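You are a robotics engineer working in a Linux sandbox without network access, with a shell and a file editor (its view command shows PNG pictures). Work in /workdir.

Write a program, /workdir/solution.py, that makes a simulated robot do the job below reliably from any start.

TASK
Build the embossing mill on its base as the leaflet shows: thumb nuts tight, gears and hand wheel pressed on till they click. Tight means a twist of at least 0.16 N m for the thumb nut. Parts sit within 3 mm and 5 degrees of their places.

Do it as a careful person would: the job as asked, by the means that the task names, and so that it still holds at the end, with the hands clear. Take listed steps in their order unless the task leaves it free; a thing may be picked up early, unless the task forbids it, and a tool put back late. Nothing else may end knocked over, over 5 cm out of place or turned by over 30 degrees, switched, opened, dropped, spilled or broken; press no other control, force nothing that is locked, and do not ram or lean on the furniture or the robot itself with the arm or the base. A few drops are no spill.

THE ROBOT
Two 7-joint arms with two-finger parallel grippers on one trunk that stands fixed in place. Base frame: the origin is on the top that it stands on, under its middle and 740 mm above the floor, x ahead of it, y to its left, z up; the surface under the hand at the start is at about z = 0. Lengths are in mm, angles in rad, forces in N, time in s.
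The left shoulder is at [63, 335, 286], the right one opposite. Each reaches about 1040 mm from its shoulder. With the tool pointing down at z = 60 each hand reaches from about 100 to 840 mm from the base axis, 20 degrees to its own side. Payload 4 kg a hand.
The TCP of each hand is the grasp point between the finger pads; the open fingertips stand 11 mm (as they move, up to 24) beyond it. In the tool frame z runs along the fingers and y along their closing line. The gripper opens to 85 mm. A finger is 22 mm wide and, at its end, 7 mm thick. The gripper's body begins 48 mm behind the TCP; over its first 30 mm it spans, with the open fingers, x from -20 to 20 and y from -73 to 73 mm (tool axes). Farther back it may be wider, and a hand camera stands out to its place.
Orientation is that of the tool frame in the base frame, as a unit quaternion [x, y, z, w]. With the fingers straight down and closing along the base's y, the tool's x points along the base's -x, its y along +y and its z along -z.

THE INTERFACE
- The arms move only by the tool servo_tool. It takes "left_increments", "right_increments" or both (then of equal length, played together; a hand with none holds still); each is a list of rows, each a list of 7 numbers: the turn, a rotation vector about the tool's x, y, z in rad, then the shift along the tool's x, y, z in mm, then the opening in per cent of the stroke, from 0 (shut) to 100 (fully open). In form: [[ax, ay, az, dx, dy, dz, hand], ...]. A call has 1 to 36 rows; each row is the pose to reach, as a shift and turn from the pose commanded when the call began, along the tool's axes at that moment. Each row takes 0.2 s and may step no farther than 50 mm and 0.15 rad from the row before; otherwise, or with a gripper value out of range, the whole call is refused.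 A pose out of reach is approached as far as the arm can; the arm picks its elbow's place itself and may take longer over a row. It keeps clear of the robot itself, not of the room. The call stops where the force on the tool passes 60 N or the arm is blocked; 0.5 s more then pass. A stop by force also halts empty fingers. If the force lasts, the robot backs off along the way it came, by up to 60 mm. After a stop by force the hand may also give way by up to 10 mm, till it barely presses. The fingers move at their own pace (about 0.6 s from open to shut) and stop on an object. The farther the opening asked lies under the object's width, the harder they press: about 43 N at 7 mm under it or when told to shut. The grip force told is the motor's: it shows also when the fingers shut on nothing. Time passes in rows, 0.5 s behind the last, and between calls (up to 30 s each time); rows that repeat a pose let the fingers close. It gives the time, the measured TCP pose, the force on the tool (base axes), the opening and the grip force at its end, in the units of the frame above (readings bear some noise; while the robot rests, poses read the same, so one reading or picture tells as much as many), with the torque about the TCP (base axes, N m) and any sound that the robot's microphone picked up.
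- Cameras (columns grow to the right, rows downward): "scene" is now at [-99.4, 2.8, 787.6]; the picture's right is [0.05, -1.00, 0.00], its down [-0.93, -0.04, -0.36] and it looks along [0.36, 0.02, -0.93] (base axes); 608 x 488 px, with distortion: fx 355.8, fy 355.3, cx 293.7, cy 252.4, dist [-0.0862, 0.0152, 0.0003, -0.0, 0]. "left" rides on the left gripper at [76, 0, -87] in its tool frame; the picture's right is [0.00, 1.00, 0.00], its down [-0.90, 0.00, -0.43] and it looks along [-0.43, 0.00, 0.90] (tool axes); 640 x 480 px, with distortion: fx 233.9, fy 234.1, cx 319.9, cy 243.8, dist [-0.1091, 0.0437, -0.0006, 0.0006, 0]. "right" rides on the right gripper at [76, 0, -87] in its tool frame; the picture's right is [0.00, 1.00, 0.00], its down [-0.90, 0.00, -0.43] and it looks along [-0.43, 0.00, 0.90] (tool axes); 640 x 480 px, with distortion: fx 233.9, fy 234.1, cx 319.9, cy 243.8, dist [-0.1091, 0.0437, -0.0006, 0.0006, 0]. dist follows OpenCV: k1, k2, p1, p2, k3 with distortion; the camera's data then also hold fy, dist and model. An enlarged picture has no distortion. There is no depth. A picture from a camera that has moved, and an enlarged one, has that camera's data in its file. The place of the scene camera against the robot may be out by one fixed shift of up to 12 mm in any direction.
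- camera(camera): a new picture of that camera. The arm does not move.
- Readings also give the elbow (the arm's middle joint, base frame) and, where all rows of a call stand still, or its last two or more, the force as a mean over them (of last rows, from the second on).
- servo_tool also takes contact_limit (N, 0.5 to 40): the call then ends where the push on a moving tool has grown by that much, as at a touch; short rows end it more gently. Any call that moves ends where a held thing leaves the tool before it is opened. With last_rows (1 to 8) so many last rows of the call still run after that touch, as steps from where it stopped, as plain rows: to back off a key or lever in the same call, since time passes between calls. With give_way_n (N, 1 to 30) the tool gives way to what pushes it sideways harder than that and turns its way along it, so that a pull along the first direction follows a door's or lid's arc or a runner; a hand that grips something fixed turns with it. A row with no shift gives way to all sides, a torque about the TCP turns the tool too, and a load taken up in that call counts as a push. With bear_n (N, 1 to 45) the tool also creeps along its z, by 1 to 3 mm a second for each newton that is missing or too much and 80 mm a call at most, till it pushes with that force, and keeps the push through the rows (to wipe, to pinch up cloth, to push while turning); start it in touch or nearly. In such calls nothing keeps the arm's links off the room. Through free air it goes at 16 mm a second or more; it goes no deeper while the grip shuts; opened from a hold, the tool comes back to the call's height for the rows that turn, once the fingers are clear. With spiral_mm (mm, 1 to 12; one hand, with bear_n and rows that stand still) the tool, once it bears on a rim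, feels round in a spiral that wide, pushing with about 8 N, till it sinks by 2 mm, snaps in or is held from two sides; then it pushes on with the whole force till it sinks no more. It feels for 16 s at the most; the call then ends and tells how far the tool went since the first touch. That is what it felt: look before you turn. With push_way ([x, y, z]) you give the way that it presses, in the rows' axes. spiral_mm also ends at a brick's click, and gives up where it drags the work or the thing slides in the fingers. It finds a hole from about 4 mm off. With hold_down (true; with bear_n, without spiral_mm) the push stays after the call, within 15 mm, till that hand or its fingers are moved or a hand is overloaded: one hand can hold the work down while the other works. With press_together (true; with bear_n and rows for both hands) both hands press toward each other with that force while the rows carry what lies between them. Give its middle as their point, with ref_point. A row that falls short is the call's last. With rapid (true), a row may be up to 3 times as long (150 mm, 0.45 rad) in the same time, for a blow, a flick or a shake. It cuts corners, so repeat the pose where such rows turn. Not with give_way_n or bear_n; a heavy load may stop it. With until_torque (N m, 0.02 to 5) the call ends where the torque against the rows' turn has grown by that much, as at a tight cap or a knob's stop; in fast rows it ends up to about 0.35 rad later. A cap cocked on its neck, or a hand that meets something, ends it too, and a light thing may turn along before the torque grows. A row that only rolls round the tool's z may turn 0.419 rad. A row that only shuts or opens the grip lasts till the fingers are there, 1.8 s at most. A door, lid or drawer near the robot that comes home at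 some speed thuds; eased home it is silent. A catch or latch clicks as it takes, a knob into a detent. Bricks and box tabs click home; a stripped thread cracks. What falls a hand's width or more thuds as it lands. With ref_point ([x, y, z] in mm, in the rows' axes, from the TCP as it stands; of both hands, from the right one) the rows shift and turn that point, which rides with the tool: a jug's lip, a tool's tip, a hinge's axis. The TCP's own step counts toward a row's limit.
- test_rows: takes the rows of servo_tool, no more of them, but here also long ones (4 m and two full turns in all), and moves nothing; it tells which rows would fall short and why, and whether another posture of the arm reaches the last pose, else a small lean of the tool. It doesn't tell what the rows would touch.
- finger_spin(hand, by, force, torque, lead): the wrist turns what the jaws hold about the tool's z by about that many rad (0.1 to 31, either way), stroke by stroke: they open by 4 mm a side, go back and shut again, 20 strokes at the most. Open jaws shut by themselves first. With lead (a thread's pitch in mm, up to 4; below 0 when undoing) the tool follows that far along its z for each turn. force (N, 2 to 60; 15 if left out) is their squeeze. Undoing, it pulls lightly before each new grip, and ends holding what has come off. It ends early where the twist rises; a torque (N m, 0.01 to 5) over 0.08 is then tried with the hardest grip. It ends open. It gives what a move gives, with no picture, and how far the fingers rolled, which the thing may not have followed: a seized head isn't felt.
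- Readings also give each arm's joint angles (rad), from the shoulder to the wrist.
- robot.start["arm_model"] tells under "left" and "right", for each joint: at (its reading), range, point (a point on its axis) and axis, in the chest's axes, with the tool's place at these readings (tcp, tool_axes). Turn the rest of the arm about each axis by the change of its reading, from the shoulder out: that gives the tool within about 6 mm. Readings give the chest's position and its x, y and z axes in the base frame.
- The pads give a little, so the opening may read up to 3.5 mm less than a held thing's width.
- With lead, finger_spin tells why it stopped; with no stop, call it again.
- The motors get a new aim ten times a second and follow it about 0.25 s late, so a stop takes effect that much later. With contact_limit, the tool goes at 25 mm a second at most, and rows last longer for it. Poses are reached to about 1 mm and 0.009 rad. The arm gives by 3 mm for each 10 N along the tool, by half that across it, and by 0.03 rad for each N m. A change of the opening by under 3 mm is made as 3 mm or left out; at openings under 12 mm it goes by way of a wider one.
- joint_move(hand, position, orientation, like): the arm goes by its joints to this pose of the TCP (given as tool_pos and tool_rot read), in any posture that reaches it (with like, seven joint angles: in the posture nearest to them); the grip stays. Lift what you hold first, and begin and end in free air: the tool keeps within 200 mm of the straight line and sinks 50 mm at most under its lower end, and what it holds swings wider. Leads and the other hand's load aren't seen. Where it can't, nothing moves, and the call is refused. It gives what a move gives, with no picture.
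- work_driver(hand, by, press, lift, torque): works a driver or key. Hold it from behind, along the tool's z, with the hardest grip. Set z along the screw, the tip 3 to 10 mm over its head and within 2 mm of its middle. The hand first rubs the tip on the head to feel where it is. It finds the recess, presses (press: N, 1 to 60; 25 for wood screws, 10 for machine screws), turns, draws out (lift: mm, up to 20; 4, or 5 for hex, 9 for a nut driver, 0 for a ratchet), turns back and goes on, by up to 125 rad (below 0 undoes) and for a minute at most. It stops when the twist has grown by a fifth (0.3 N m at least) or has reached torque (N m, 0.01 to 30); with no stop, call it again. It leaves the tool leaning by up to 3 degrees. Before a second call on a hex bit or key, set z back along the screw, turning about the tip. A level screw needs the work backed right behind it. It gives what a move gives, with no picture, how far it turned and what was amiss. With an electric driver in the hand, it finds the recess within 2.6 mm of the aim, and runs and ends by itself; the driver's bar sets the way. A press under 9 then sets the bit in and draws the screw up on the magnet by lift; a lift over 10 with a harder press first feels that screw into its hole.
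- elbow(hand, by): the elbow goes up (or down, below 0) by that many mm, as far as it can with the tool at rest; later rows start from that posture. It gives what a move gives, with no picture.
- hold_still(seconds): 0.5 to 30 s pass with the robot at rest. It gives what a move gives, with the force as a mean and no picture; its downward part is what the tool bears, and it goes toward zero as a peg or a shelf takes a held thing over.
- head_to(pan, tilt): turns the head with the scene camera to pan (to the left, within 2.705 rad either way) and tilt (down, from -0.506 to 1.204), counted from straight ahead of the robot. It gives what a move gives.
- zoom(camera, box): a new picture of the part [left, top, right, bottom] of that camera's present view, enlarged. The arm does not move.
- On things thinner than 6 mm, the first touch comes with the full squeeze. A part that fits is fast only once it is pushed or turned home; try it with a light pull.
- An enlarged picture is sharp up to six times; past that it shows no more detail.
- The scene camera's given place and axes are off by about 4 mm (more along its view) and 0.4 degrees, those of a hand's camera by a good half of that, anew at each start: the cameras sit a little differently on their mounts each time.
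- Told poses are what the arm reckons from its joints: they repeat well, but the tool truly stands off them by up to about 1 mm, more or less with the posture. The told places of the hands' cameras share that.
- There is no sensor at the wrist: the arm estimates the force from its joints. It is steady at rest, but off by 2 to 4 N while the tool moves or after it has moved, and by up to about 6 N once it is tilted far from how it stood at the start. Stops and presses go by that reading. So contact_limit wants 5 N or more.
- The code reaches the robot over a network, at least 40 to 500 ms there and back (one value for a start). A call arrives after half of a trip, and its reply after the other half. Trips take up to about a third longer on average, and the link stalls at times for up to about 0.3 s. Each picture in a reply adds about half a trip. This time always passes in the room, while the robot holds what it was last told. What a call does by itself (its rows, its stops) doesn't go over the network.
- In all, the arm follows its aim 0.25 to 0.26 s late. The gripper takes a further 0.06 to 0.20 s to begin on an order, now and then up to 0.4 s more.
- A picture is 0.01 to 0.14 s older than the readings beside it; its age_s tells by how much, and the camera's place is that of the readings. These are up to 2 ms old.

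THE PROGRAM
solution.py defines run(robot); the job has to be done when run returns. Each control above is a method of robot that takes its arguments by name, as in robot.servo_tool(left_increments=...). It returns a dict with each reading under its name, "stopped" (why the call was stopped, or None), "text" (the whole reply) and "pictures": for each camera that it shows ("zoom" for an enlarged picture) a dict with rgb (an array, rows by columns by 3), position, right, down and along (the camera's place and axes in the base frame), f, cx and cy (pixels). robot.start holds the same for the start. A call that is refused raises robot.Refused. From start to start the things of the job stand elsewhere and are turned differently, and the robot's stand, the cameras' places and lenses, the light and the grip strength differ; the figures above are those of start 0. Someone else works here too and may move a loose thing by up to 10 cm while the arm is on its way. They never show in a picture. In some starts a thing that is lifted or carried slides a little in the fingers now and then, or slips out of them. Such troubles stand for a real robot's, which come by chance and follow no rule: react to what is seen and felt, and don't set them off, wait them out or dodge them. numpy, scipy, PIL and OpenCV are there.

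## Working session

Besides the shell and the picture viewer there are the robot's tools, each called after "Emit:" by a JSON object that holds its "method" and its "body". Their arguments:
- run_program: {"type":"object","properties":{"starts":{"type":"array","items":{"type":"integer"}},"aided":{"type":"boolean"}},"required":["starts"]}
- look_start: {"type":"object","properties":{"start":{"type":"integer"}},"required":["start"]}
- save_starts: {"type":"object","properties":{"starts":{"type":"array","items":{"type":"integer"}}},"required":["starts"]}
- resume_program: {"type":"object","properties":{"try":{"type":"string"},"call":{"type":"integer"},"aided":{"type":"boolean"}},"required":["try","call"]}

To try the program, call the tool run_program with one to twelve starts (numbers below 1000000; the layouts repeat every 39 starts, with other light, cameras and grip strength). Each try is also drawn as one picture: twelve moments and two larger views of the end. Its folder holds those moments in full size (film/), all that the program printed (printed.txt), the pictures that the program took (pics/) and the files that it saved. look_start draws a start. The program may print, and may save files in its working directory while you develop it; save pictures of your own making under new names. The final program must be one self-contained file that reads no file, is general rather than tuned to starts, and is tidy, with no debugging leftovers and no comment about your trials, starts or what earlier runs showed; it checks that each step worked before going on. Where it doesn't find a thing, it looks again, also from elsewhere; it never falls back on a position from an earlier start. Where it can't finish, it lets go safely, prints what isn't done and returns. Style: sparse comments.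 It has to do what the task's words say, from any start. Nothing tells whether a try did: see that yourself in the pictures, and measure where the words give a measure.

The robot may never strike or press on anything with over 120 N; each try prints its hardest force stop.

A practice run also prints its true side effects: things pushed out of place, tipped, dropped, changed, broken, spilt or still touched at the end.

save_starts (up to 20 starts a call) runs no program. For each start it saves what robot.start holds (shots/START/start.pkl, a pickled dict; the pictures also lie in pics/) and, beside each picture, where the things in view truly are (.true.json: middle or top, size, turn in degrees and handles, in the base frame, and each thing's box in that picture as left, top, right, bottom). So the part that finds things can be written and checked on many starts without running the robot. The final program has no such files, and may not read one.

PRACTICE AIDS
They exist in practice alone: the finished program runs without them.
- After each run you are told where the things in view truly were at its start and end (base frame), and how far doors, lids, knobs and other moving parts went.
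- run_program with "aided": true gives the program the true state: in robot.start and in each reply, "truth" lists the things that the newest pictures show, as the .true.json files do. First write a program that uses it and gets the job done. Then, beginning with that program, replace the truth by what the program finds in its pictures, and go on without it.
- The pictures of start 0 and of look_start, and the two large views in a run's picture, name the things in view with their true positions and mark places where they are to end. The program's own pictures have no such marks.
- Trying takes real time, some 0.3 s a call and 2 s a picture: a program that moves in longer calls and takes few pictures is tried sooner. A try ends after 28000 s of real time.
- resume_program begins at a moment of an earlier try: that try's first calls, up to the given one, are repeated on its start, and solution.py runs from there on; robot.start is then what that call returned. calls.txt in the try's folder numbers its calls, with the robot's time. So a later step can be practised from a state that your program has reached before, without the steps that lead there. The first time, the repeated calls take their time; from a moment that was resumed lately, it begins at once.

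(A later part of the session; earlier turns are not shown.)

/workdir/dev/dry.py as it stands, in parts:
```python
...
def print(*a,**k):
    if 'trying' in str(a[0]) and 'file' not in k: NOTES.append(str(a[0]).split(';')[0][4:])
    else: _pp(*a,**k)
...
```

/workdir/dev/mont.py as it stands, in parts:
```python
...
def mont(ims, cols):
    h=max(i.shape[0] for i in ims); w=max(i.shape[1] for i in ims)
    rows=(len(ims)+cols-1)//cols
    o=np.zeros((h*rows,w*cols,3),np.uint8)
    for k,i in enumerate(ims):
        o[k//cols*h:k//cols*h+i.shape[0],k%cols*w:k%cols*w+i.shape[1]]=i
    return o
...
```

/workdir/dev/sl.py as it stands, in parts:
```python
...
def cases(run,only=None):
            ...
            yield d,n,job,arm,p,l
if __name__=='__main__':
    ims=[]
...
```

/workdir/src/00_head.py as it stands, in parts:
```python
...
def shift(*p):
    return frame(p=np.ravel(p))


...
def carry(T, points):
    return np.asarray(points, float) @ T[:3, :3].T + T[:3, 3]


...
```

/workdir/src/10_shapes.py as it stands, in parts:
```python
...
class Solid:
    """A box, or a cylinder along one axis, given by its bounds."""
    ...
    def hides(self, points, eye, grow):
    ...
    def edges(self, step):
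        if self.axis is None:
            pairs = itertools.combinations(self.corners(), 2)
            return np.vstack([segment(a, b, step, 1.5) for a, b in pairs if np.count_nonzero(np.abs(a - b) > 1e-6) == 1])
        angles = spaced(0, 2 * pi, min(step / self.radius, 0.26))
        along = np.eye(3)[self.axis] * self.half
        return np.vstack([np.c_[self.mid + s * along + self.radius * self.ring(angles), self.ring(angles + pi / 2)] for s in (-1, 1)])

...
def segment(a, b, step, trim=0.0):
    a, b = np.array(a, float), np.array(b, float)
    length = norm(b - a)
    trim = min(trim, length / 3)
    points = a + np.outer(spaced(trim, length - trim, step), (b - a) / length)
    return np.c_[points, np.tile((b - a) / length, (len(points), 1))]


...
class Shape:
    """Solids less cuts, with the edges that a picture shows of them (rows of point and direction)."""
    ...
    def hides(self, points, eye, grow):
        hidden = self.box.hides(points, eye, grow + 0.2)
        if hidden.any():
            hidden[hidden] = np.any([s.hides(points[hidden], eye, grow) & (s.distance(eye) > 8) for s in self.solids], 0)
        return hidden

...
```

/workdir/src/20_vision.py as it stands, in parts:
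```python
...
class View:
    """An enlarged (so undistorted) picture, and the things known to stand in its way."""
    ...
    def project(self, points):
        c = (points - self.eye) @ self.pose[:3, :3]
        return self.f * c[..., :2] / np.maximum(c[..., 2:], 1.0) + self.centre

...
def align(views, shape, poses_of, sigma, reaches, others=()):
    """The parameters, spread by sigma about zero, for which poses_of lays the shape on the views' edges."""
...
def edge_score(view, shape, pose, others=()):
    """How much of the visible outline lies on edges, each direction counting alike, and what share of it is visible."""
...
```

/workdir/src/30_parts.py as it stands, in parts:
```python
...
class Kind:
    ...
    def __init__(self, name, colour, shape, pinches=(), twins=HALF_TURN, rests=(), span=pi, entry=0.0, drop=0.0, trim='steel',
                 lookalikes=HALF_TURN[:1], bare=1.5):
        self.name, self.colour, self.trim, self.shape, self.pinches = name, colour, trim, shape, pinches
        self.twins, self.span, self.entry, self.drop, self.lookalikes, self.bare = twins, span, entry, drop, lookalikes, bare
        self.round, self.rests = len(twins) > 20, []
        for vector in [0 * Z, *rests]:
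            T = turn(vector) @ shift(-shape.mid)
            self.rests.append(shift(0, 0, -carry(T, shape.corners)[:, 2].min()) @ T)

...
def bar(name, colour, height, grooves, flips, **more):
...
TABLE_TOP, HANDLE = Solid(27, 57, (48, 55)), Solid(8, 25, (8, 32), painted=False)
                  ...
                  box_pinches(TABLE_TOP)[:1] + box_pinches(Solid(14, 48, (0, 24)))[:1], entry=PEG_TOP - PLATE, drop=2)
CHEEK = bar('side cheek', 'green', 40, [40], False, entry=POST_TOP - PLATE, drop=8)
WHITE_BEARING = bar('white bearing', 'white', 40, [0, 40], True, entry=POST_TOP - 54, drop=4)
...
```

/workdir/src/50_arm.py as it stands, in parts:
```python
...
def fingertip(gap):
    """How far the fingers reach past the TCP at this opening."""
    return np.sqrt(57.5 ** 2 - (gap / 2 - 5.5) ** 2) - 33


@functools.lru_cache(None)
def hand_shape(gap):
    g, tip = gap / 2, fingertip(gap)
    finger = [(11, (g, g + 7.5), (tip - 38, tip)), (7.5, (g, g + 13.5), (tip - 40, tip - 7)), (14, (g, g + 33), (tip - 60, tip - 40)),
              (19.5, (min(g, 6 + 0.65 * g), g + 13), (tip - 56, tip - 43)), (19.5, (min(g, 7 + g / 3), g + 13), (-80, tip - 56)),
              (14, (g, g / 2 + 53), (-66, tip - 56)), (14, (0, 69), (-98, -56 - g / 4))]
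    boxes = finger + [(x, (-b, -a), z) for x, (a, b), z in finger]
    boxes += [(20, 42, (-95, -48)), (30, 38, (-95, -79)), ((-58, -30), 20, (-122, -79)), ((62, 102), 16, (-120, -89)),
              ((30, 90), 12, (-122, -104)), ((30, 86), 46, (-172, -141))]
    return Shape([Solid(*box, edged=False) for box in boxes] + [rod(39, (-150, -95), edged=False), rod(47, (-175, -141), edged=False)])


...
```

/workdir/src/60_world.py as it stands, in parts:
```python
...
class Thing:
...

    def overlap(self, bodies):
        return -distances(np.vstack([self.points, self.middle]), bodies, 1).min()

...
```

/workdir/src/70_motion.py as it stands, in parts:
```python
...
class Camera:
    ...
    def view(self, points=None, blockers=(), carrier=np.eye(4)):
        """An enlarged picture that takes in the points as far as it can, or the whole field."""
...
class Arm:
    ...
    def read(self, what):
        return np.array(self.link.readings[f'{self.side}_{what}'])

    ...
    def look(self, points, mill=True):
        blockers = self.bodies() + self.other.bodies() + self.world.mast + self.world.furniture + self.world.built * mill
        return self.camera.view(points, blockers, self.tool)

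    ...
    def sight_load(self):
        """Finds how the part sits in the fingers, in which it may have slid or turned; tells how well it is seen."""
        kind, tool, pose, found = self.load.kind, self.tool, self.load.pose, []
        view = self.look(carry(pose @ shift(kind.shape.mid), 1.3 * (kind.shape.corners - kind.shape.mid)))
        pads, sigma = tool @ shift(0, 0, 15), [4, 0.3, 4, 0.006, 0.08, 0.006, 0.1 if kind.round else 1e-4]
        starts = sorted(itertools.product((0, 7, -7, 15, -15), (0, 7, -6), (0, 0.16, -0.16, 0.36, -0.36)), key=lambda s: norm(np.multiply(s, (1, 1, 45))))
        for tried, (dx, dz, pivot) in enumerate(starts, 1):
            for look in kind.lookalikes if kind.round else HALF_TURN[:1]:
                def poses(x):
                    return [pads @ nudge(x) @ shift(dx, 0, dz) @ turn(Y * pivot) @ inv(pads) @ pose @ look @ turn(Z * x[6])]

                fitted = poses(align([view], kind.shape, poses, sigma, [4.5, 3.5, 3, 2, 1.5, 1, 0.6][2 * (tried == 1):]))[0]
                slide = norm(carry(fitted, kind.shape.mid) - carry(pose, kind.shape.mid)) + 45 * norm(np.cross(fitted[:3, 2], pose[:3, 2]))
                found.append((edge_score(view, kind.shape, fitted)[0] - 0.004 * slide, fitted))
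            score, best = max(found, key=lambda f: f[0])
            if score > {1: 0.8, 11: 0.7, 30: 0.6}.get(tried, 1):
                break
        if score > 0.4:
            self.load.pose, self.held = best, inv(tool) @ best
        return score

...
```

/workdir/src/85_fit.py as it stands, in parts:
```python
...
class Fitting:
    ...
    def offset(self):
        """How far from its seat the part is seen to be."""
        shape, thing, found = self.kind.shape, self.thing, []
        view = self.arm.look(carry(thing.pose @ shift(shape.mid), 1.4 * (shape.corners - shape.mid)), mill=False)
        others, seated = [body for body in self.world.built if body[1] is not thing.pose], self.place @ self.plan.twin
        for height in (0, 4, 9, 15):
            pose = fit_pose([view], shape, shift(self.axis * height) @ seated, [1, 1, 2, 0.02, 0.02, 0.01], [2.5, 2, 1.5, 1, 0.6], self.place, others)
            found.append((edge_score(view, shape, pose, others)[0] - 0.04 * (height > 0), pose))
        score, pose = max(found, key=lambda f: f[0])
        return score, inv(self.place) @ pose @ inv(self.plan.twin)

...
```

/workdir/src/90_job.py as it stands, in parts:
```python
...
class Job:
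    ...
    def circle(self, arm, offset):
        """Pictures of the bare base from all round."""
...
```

View /workdir/view/a.jpg

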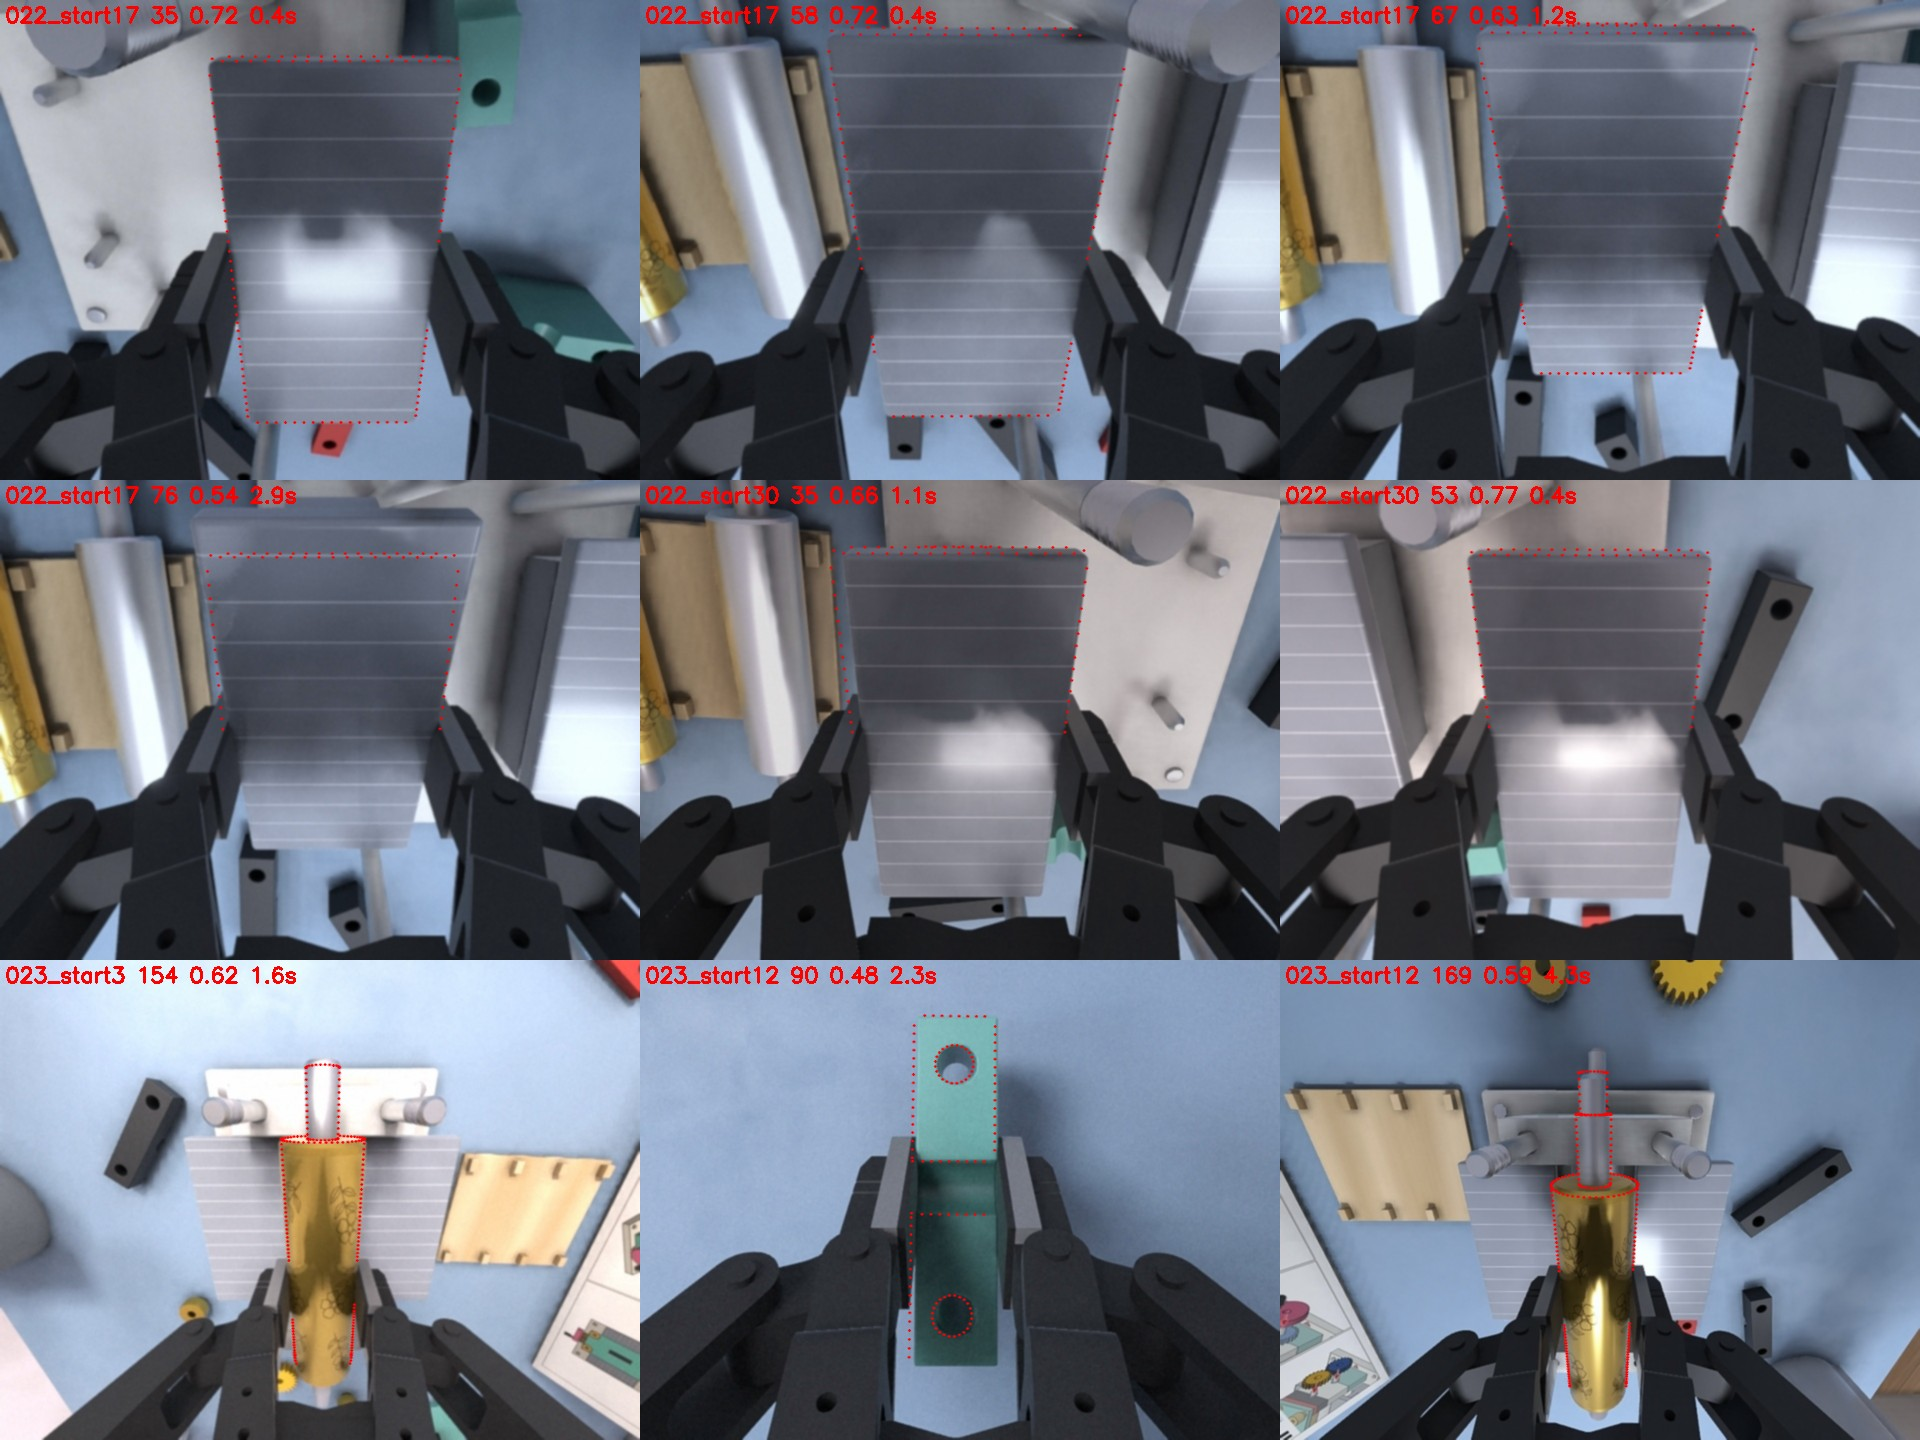

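```bash
cd /workdir; mkdir -p bak; cp -r src bak/src_ctx3a; cat > dev/t10.py <<'EOF'
exec(open('/workdir/dev/sl.py').read().split("if __name__")[0])
ims=[]
for run,n in (('022_start30',53),('023_start12',169)):
  for d,n,job,arm,p,l in cases(run,[n]):
    v=View(p,arm.camera.correction); H=hand_shape(round(arm.gap)); k=1.5
    im=cv2.resize(np.uint8(255*(v.image[:,:,::-1]/255)**0.6),None,fx=k,fy=k)
    pts=carry(arm.load.pose,arm.load.kind.shape.edges[:,:3]); loc=carry(inv(arm.tool),pts); eye=carry(inv(arm.tool),v.eye)
    print(arm.gap,eye,[(i,int(s.hides(loc,eye,0.5).sum())) for i,s in enumerate(H.solids) if s.hides(loc,eye,0.5).any()])
    for i,s in enumerate(H.solids[:7]+H.solids[14:16]):
        c=[(0,0,255),(0,255,0),(255,0,0),(0,255,255),(255,0,255),(255,255,0),(255,255,255),(0,128,255),(128,0,128)][i]
        for u in v.project(carry(arm.tool,s.edges(1)[:,:3])): cv2.circle(im,tuple((u*k).astype(int)),1,c,-1)
    ims.append(im)
cv2.imwrite('/workdir/view/a.jpg',mont(ims,2),[1,90])
EOF
OMP_NUM_THREADS=1 python3 dev/t10.py
```

```text
53.6 [ 75.43   0.9  -91.77] [(0, 16), (1, 12), (4, 25), (7, 16), (8, 12), (11, 14), (14, 55), (17, 568)]
31.1 [ 76.99   3.41 -86.65] [(14, 58)]
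```

View /workdir/view/a.jpg

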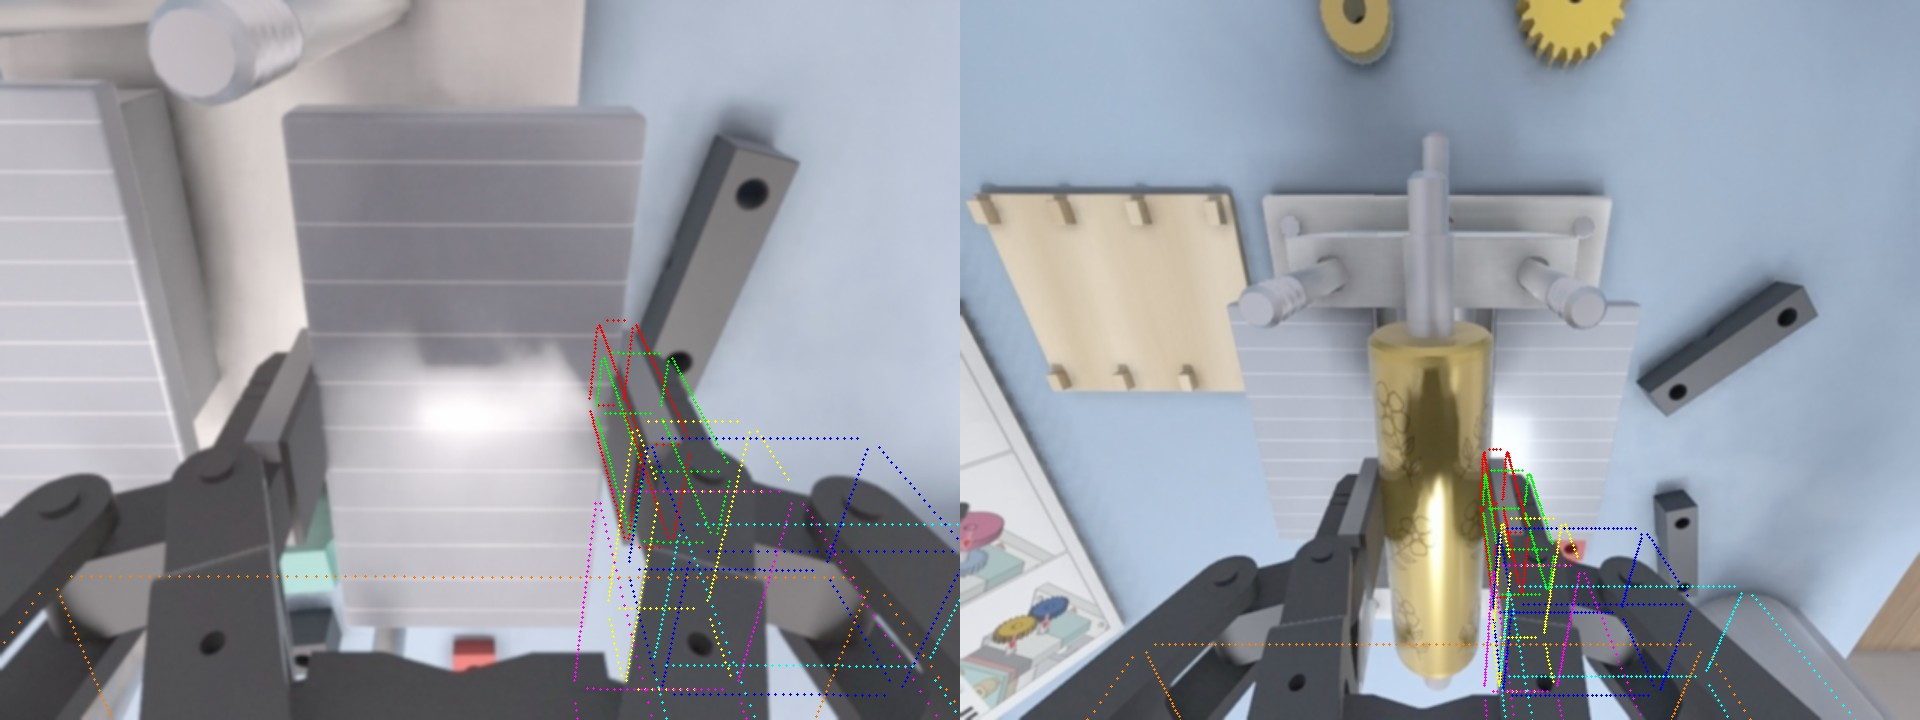

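```bash
cd /workdir; cat > dev/ed.py <<'EOF'
def sub(f,a,b,n=1):
    f='/workdir/src/'+f if '/' not in f else f
    s=open(f).read(); assert s.count(a)>=1,(f,a); assert n==0 or s.count(a)==1,('many',f,a); open(f,'w').write(s.replace(a,b))
def between(f,a,b,new):
    f='/workdir/src/'+f if '/' not in f else f
    s=open(f).read(); i=s.index(a); j=s.index(b,i+1) if b else len(s); open(f,'w').write(s[:i]+new+s[j:])
EOF
python3 - <<'EOF'
exec(open('/workdir/dev/ed.py').read())
between('50_arm.py','def hand_shape(gap):',"    boxes += [(20",'''def hand_shape(gap, slim=False):
    """The hand with room to spare or, if slim, only what surely hides a held part from its camera."""
    g, tip = gap / 2, fingertip(gap)
    finger = [(11, (g, g + 7.5), (tip - 38, tip)), (7.5, (g, g + 13.5), (tip - 40, tip - 7)), (14, (g, g + 33), (tip - 60, tip - 40)),
              (19.5, (g if slim else min(g, 7 + g / 3), g + 13), (-80, tip - 43)), (14, (g, g / 2 + 53), (-66, tip - 56))]
    boxes = finger + [(x, (-b, -a), z) for x, (a, b), z in finger]
    if slim:
        return Shape([Solid(*box, edged=False) for box in boxes + [(20, 42, (-95, -60))]])
''')
sub('50_arm.py',"boxes += [(20, 42, (-95, -48)), (30, 38, (-95, -79)), ((-58, -30), 20, (-122, -79)), ((62, 102), 16, (-120, -89)),\n              ((30, 90)","boxes += [(20, 42, (-95, -48)), (14, 69, (-98, -56 - g / 4)), (30, 38, (-95, -79)), ((-58, -30), 20, (-122, -79)),\n              ((62, 102), 16, (-120, -89)), ((30, 90)")
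sub('70_motion.py',"""        view = self.look(carry(pose @ shift(kind.shape.mid), 1.3 * (kind.shape.corners - kind.shape.mid)))
""","""        view = self.camera.view(self.load.surround(1.3), [(hand_shape(round(self.gap), True), tool)] + self.world.built, tool)
""")
sub('60_world.py',"""    def overlap(self, bodies):""","""    def surround(self, scale):
        return self.middle + scale * (carry(self.pose, self.kind.shape.corners) - self.middle)

    def overlap(self, bodies):""")
sub('85_fit.py',"carry(thing.pose @ shift(shape.mid), 1.4 * (shape.corners - shape.mid))","thing.surround(1.4)")
EOF
export OMP_NUM_THREADS=1; python3 dev/sl.py 022_start17:35,58,67,76 022_start30:35,53 023_start3:154 023_start12:90,169
```

```text
[35 0s r0] sight_load 0.72 moved [0.64 0.57 6.19] [ 0.02 -1.25  0.  ] at [ 0.64  0.57 34.32]
[58 0s r1] sight_load 0.69 moved [ 9.74  0.44 -1.64] [0.16 3.71 0.17] at [ 9.73  0.44 26.49]
[67 0s r2] sight_load 0.64 moved [11.    0.34 -1.73] [0.03 5.44 0.27] at [10.99  0.34 26.4 ]
[76 0s r4] sight_load 0.47 moved [ 2.45  0.1  -1.94] [-0.15  9.2  -0.14] at [ 2.44  0.1  26.19]
[35 0s r5] sight_load 0.62 moved [18.65  0.02 -3.06] [-0.13  0.11 -0.1 ] at [18.68  0.02 25.08]
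[53 0s r5] sight_load 0.76 moved [ 0.24 -0.58 -0.41] [-0.07 -0.46  0.07] at [ 0.23 -0.58 27.72]
[154 0s r9] sight_load 0.53 moved [ 0.65 -0.9   4.5 ] [ 0.12 -1.01 -0.54] at [ 0.66 -0.91 18.2 ]
[90 0s r10] sight_load 0.54 moved [2.98 0.91 0.23] [0.14 1.08 0.32] at [-6.02  0.91 27.85]
[169 0s r12] sight_load 0.62 moved [-1.79 -0.28  0.07] [-0.05  1.23  0.01] at [-1.79 -0.28 13.77]
```

View /workdir/view/a.jpg

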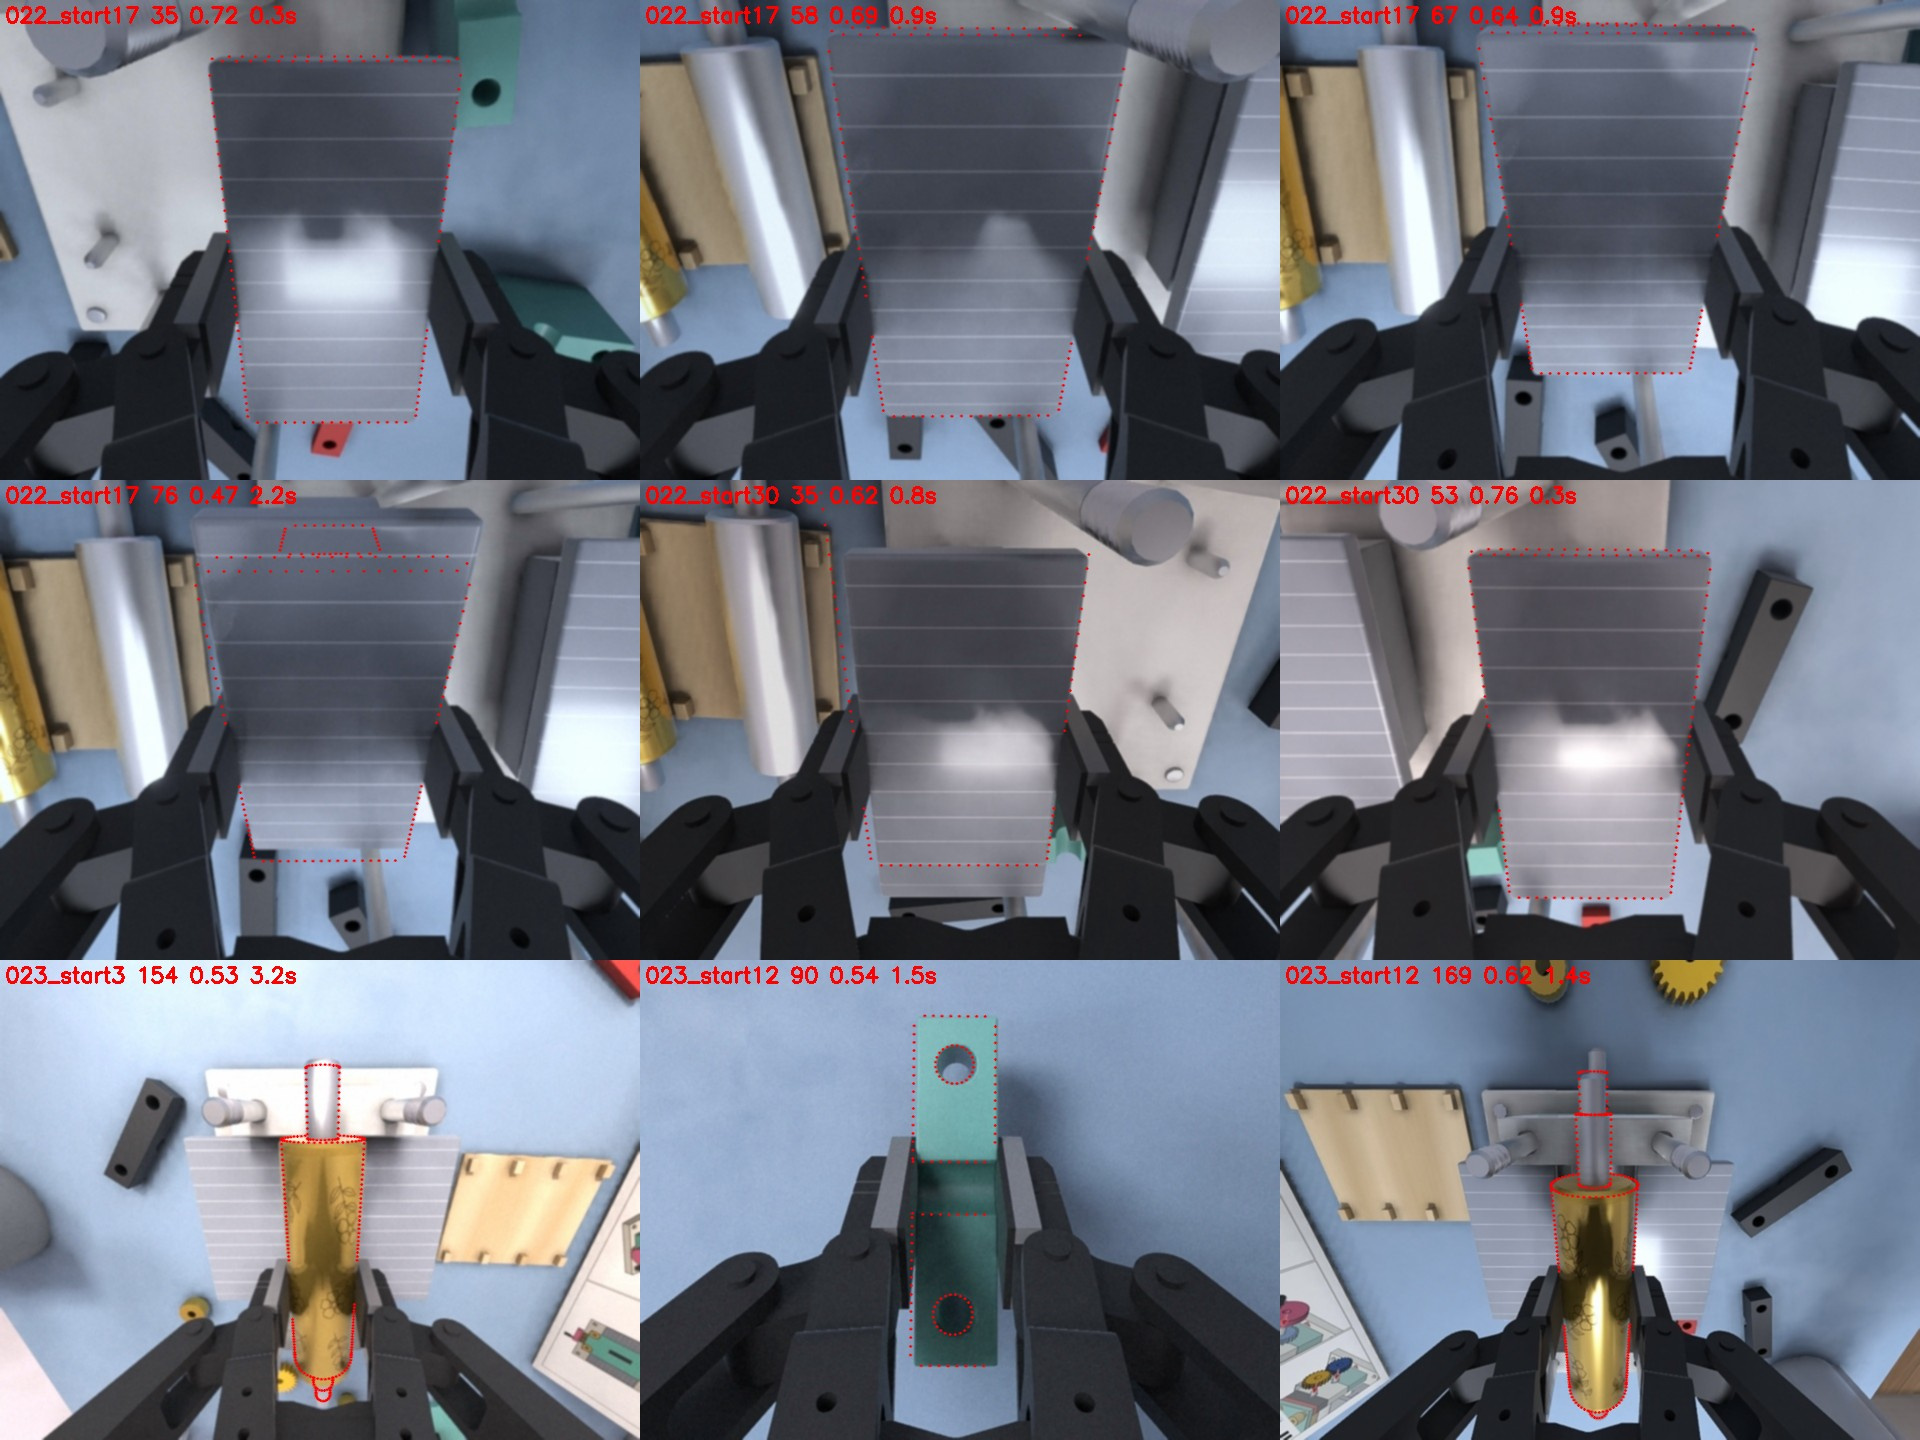

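```bash
cd /workdir; python3 - <<'EOF'
exec(open('/workdir/dev/ed.py').read())
sub('30_parts.py',"""        self.round, self.rests = len(twins) > 20, []""","""        self.round, self.detail, self.rests = len(twins) > 20, shape, []""")
sub('30_parts.py',"CHEEK = bar(","FEED_TABLE.detail = Shape([TABLE_TOP], lines=[segment((-22, y, 55), (22, y, 55), 7) for y in range(-50, 51, 10)], step=2.5)\nCHEEK = bar(")
sub('70_motion.py',"align([view], kind.shape, poses, sigma","align([view], kind.detail, poses, sigma")
sub('70_motion.py',"""                found.append((edge_score(view, kind.shape, fitted)[0] - 0.004 * slide, fitted))""","""                score, share = edge_score(view, kind.detail, fitted)
                found.append((score * min(1, 0.4 + 0.75 * share) - 0.003 * slide, fitted))""")
sub('70_motion.py',"(0, 7, -7, 15, -15), (0, 7, -6), (0, 0.16, -0.16, 0.36, -0.36))","(0, 6, -6, 12, -12, 18, -18), (0, 7, -6), (0, 0.15, -0.15, 0.32, -0.32))")
sub('70_motion.py',"{1: 0.8, 11: 0.7, 30: 0.6}","{1: 0.78, 12: 0.7, 45: 0.62}")
EOF
export OMP_NUM_THREADS=1; python3 dev/sl.py 022_start17:35,58,67,76 022_start30:35,53 023_start12:35,58 023_start20:44; dev/l 023_start3 10000 200 | grep -A16 "8 patterned" | tail -11;  dev/l 023_start12 10000 200 | grep -A16 "8 patterned" | tail -11
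```

```text
[35 0s r0] sight_load 0.71 moved [0.64 0.48 5.92] [ 0.16 -1.31  0.09] at [ 0.63  0.48 34.05]
[58 0s r1] sight_load 0.71 moved [ 9.82  0.36 -1.96] [0.11 3.83 0.17] at [ 9.82  0.36 26.17]
[67 0s r2] sight_load 0.68 moved [10.37  0.31 -1.75] [0.08 5.33 0.26] at [10.37  0.31 26.38]
[76 0s r3] sight_load 0.64 moved [11.29  0.35 -2.74] [0.08 8.09 0.14] at [11.28  0.35 25.39]
[35 0s r4] sight_load 0.64 moved [-2.87  0.91  2.04] [-0.04 -1.69 -0.13] at [-2.84  0.91 30.18]
[53 0s r4] sight_load 0.72 moved [ 0.12 -0.61 -0.73] [-0.08 -0.63  0.11] at [ 0.11 -0.61 27.4 ]
[35 0s r4] sight_load 0.75 moved [-1.23  0.12  0.68] [ 0.07 -0.11 -0.31] at [-1.21  0.12 28.82]
[58 0s r5] sight_load 0.81 moved [ 5.53 -0.35  0.63] [-0.05 -0.08 -0.06] at [ 5.53 -0.35 28.76]
[44 0s r5] sight_load 0.74 moved [ 1.18 -0.48 -0.63] [-0.21 -0.36  0.05] at [ 1.18 -0.48 27.5 ]
[151 310s r624] sv right 1 {'cl': 9} [504.5, -15.0, 33.9] gap 47.7 F [-0.7, -0.2, 1.1] err [ 2. -1.6 -0.5 -0.1 -0.2 0.1] 
[152 311s r625] sv right 1 {'cl': 40} [504.6, -15.1, 33.8] gap 31.3 F [-0.5, -0.3, 1.1] err [ 2.1 -1.7 -0.6 -0.1 -0.2 -0. ] 
[153 314s r632] sv right 13 {} [297.4, 3.7, 132.8] gap 31.3 F [0.8, 0.4, -3.2] err [ 1.3 -0.5 -1.2 -0.3 -0.3 -0.3] 
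[154 314s r634] sight_load 0.6 moved [-0.41 -0.79 -1.29] [ 0.01 -6. -0.64] at [-0.41 -0.79 12.41]
[155 314s r636] sight_seat (([-1.26, 0.55, 0.64, -0.15, -0.03, 0.17]), 'part', ([-0. , -0.02, 25.16, -6.05, -0.01, 0.14])) (1.9s)
[156 316s r638] sv right 2 {} [297.9, 1.7, 126.6] gap 31.3 F [0.9, 0.5, -3.4] err [ 1.8 -1.2 -1.5 -0.2 0.1 -0.2] 
[157 318s r645] sv right 6 {'cl': 8} [297.6, 3.4, 113.5] gap 31.3 F [0.6, 1.7, -2.6] err [ 0. 0. 0. -0. 0. 0.] STOP stopped in row 6 (right hand): CONTACT
[158 322s r666] sv right 3 {'bear_n': 9, 'push_way': ([-0.11, -0. , 0.99]), 'spiral_mm': 3} [297.3, 0.3, 105.2] gap 31.3 F [0.1, 0.7, -1.6] err [ 0. 0. 0. 0. 0. -0.] STOP stopped in row 3 (right hand)
[158 322s r666] text:  the right tool went since the first touch: [-0.4, -3.5, -8.0] | stopped in row 3 (right hand): it sank and bears again, or is held from two sides; the commanded pose is now the 
[158 322s r666] pressed 8.31 moment [-0.18 0.03 0.27]
[158 322s r666] advance (True, (0.4, 5.5, 4, 8), 'part', ([-0.07, -2.66, -2.17, -3.22, -0.12, 0.13])) (28.3s)
[166 373s r717] sv left 1 {'cl': 9} [493.4, 57.5, 36.0] gap 47.6 F [1.0, 0.5, -0.5] err [ 0.3 -0. -1.2 -0.1 0.5 0.4] 
[167 374s r719] sv left 1 {'cl': 40} [493.3, 57.5, 36.0] gap 31.1 F [0.7, 0.5, -0.4] err [ 0.2 -0. -1.2 -0.1 0.5 -0.1] 
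[168 377s r725] sv left 13 {} [298.1, 102.6, 131.3] gap 31.1 F [2.0, -0.3, -3.5] err [ 0.3 -0.7 -0.8 0. 0.4 0.1] 
[169 377s r726] sight_load 0.58 moved [-1.81 -0.15 -0.46] [-0.01 0.8 -0.19] at [-1.81 -0.15 13.24]
[170 377s r727] sight_seat (([ 0.24, -0.12, 0.65, -0.21, 0.02, 0. ]), 'part', ([-0.97, 0.65, 23.43, -0.47, -0.16, 0.36])) (1.2s)
[171 379s r729] sv left 2 {} [299.4, 102.0, 128.5] gap 31.1 F [1.2, 0.5, -3.1] err [ 0.6 -0.5 -0.1 0. 0.5 -0.1] 
[172 381s r734] sv left 7 {'cl': 8} [298.8, 101.3, 108.4] gap 31.1 F [1.4, -0.4, -1.3] err [ 0.1 -0.9 0.1 -0.1 0.4 -0. ] 
[172 381s r734] advance (True, (0.4, 5.5, 4, 8), 'part', ([-0.23, -0.46, 0.57, -0.15, -0.16, 0.03])) (4.6s)
[172 381s r734] advance (True, (0.4, 5.5, 45, 15), 'part', ([-0.23, -0.46, 0.57, -0.15, -0.16, 0.03])) (0.0s)
[173 382s r736] sv left 1 {'cl': 40} [298.8, 101.3, 108.4] gap 37.4 F [1.5, -0.1, 0.3] err [ 0.1 -0.9 0.1 -0.1 0.4 -0. ] 
[174 383s r737] sv left 2 {} [298.7, 102.0, 133.3] gap 37.4 F [0.3, -0.7, -1.8] err [ 0.2 -0.3 0.6 -0.1 0.4 -0. ] 
```

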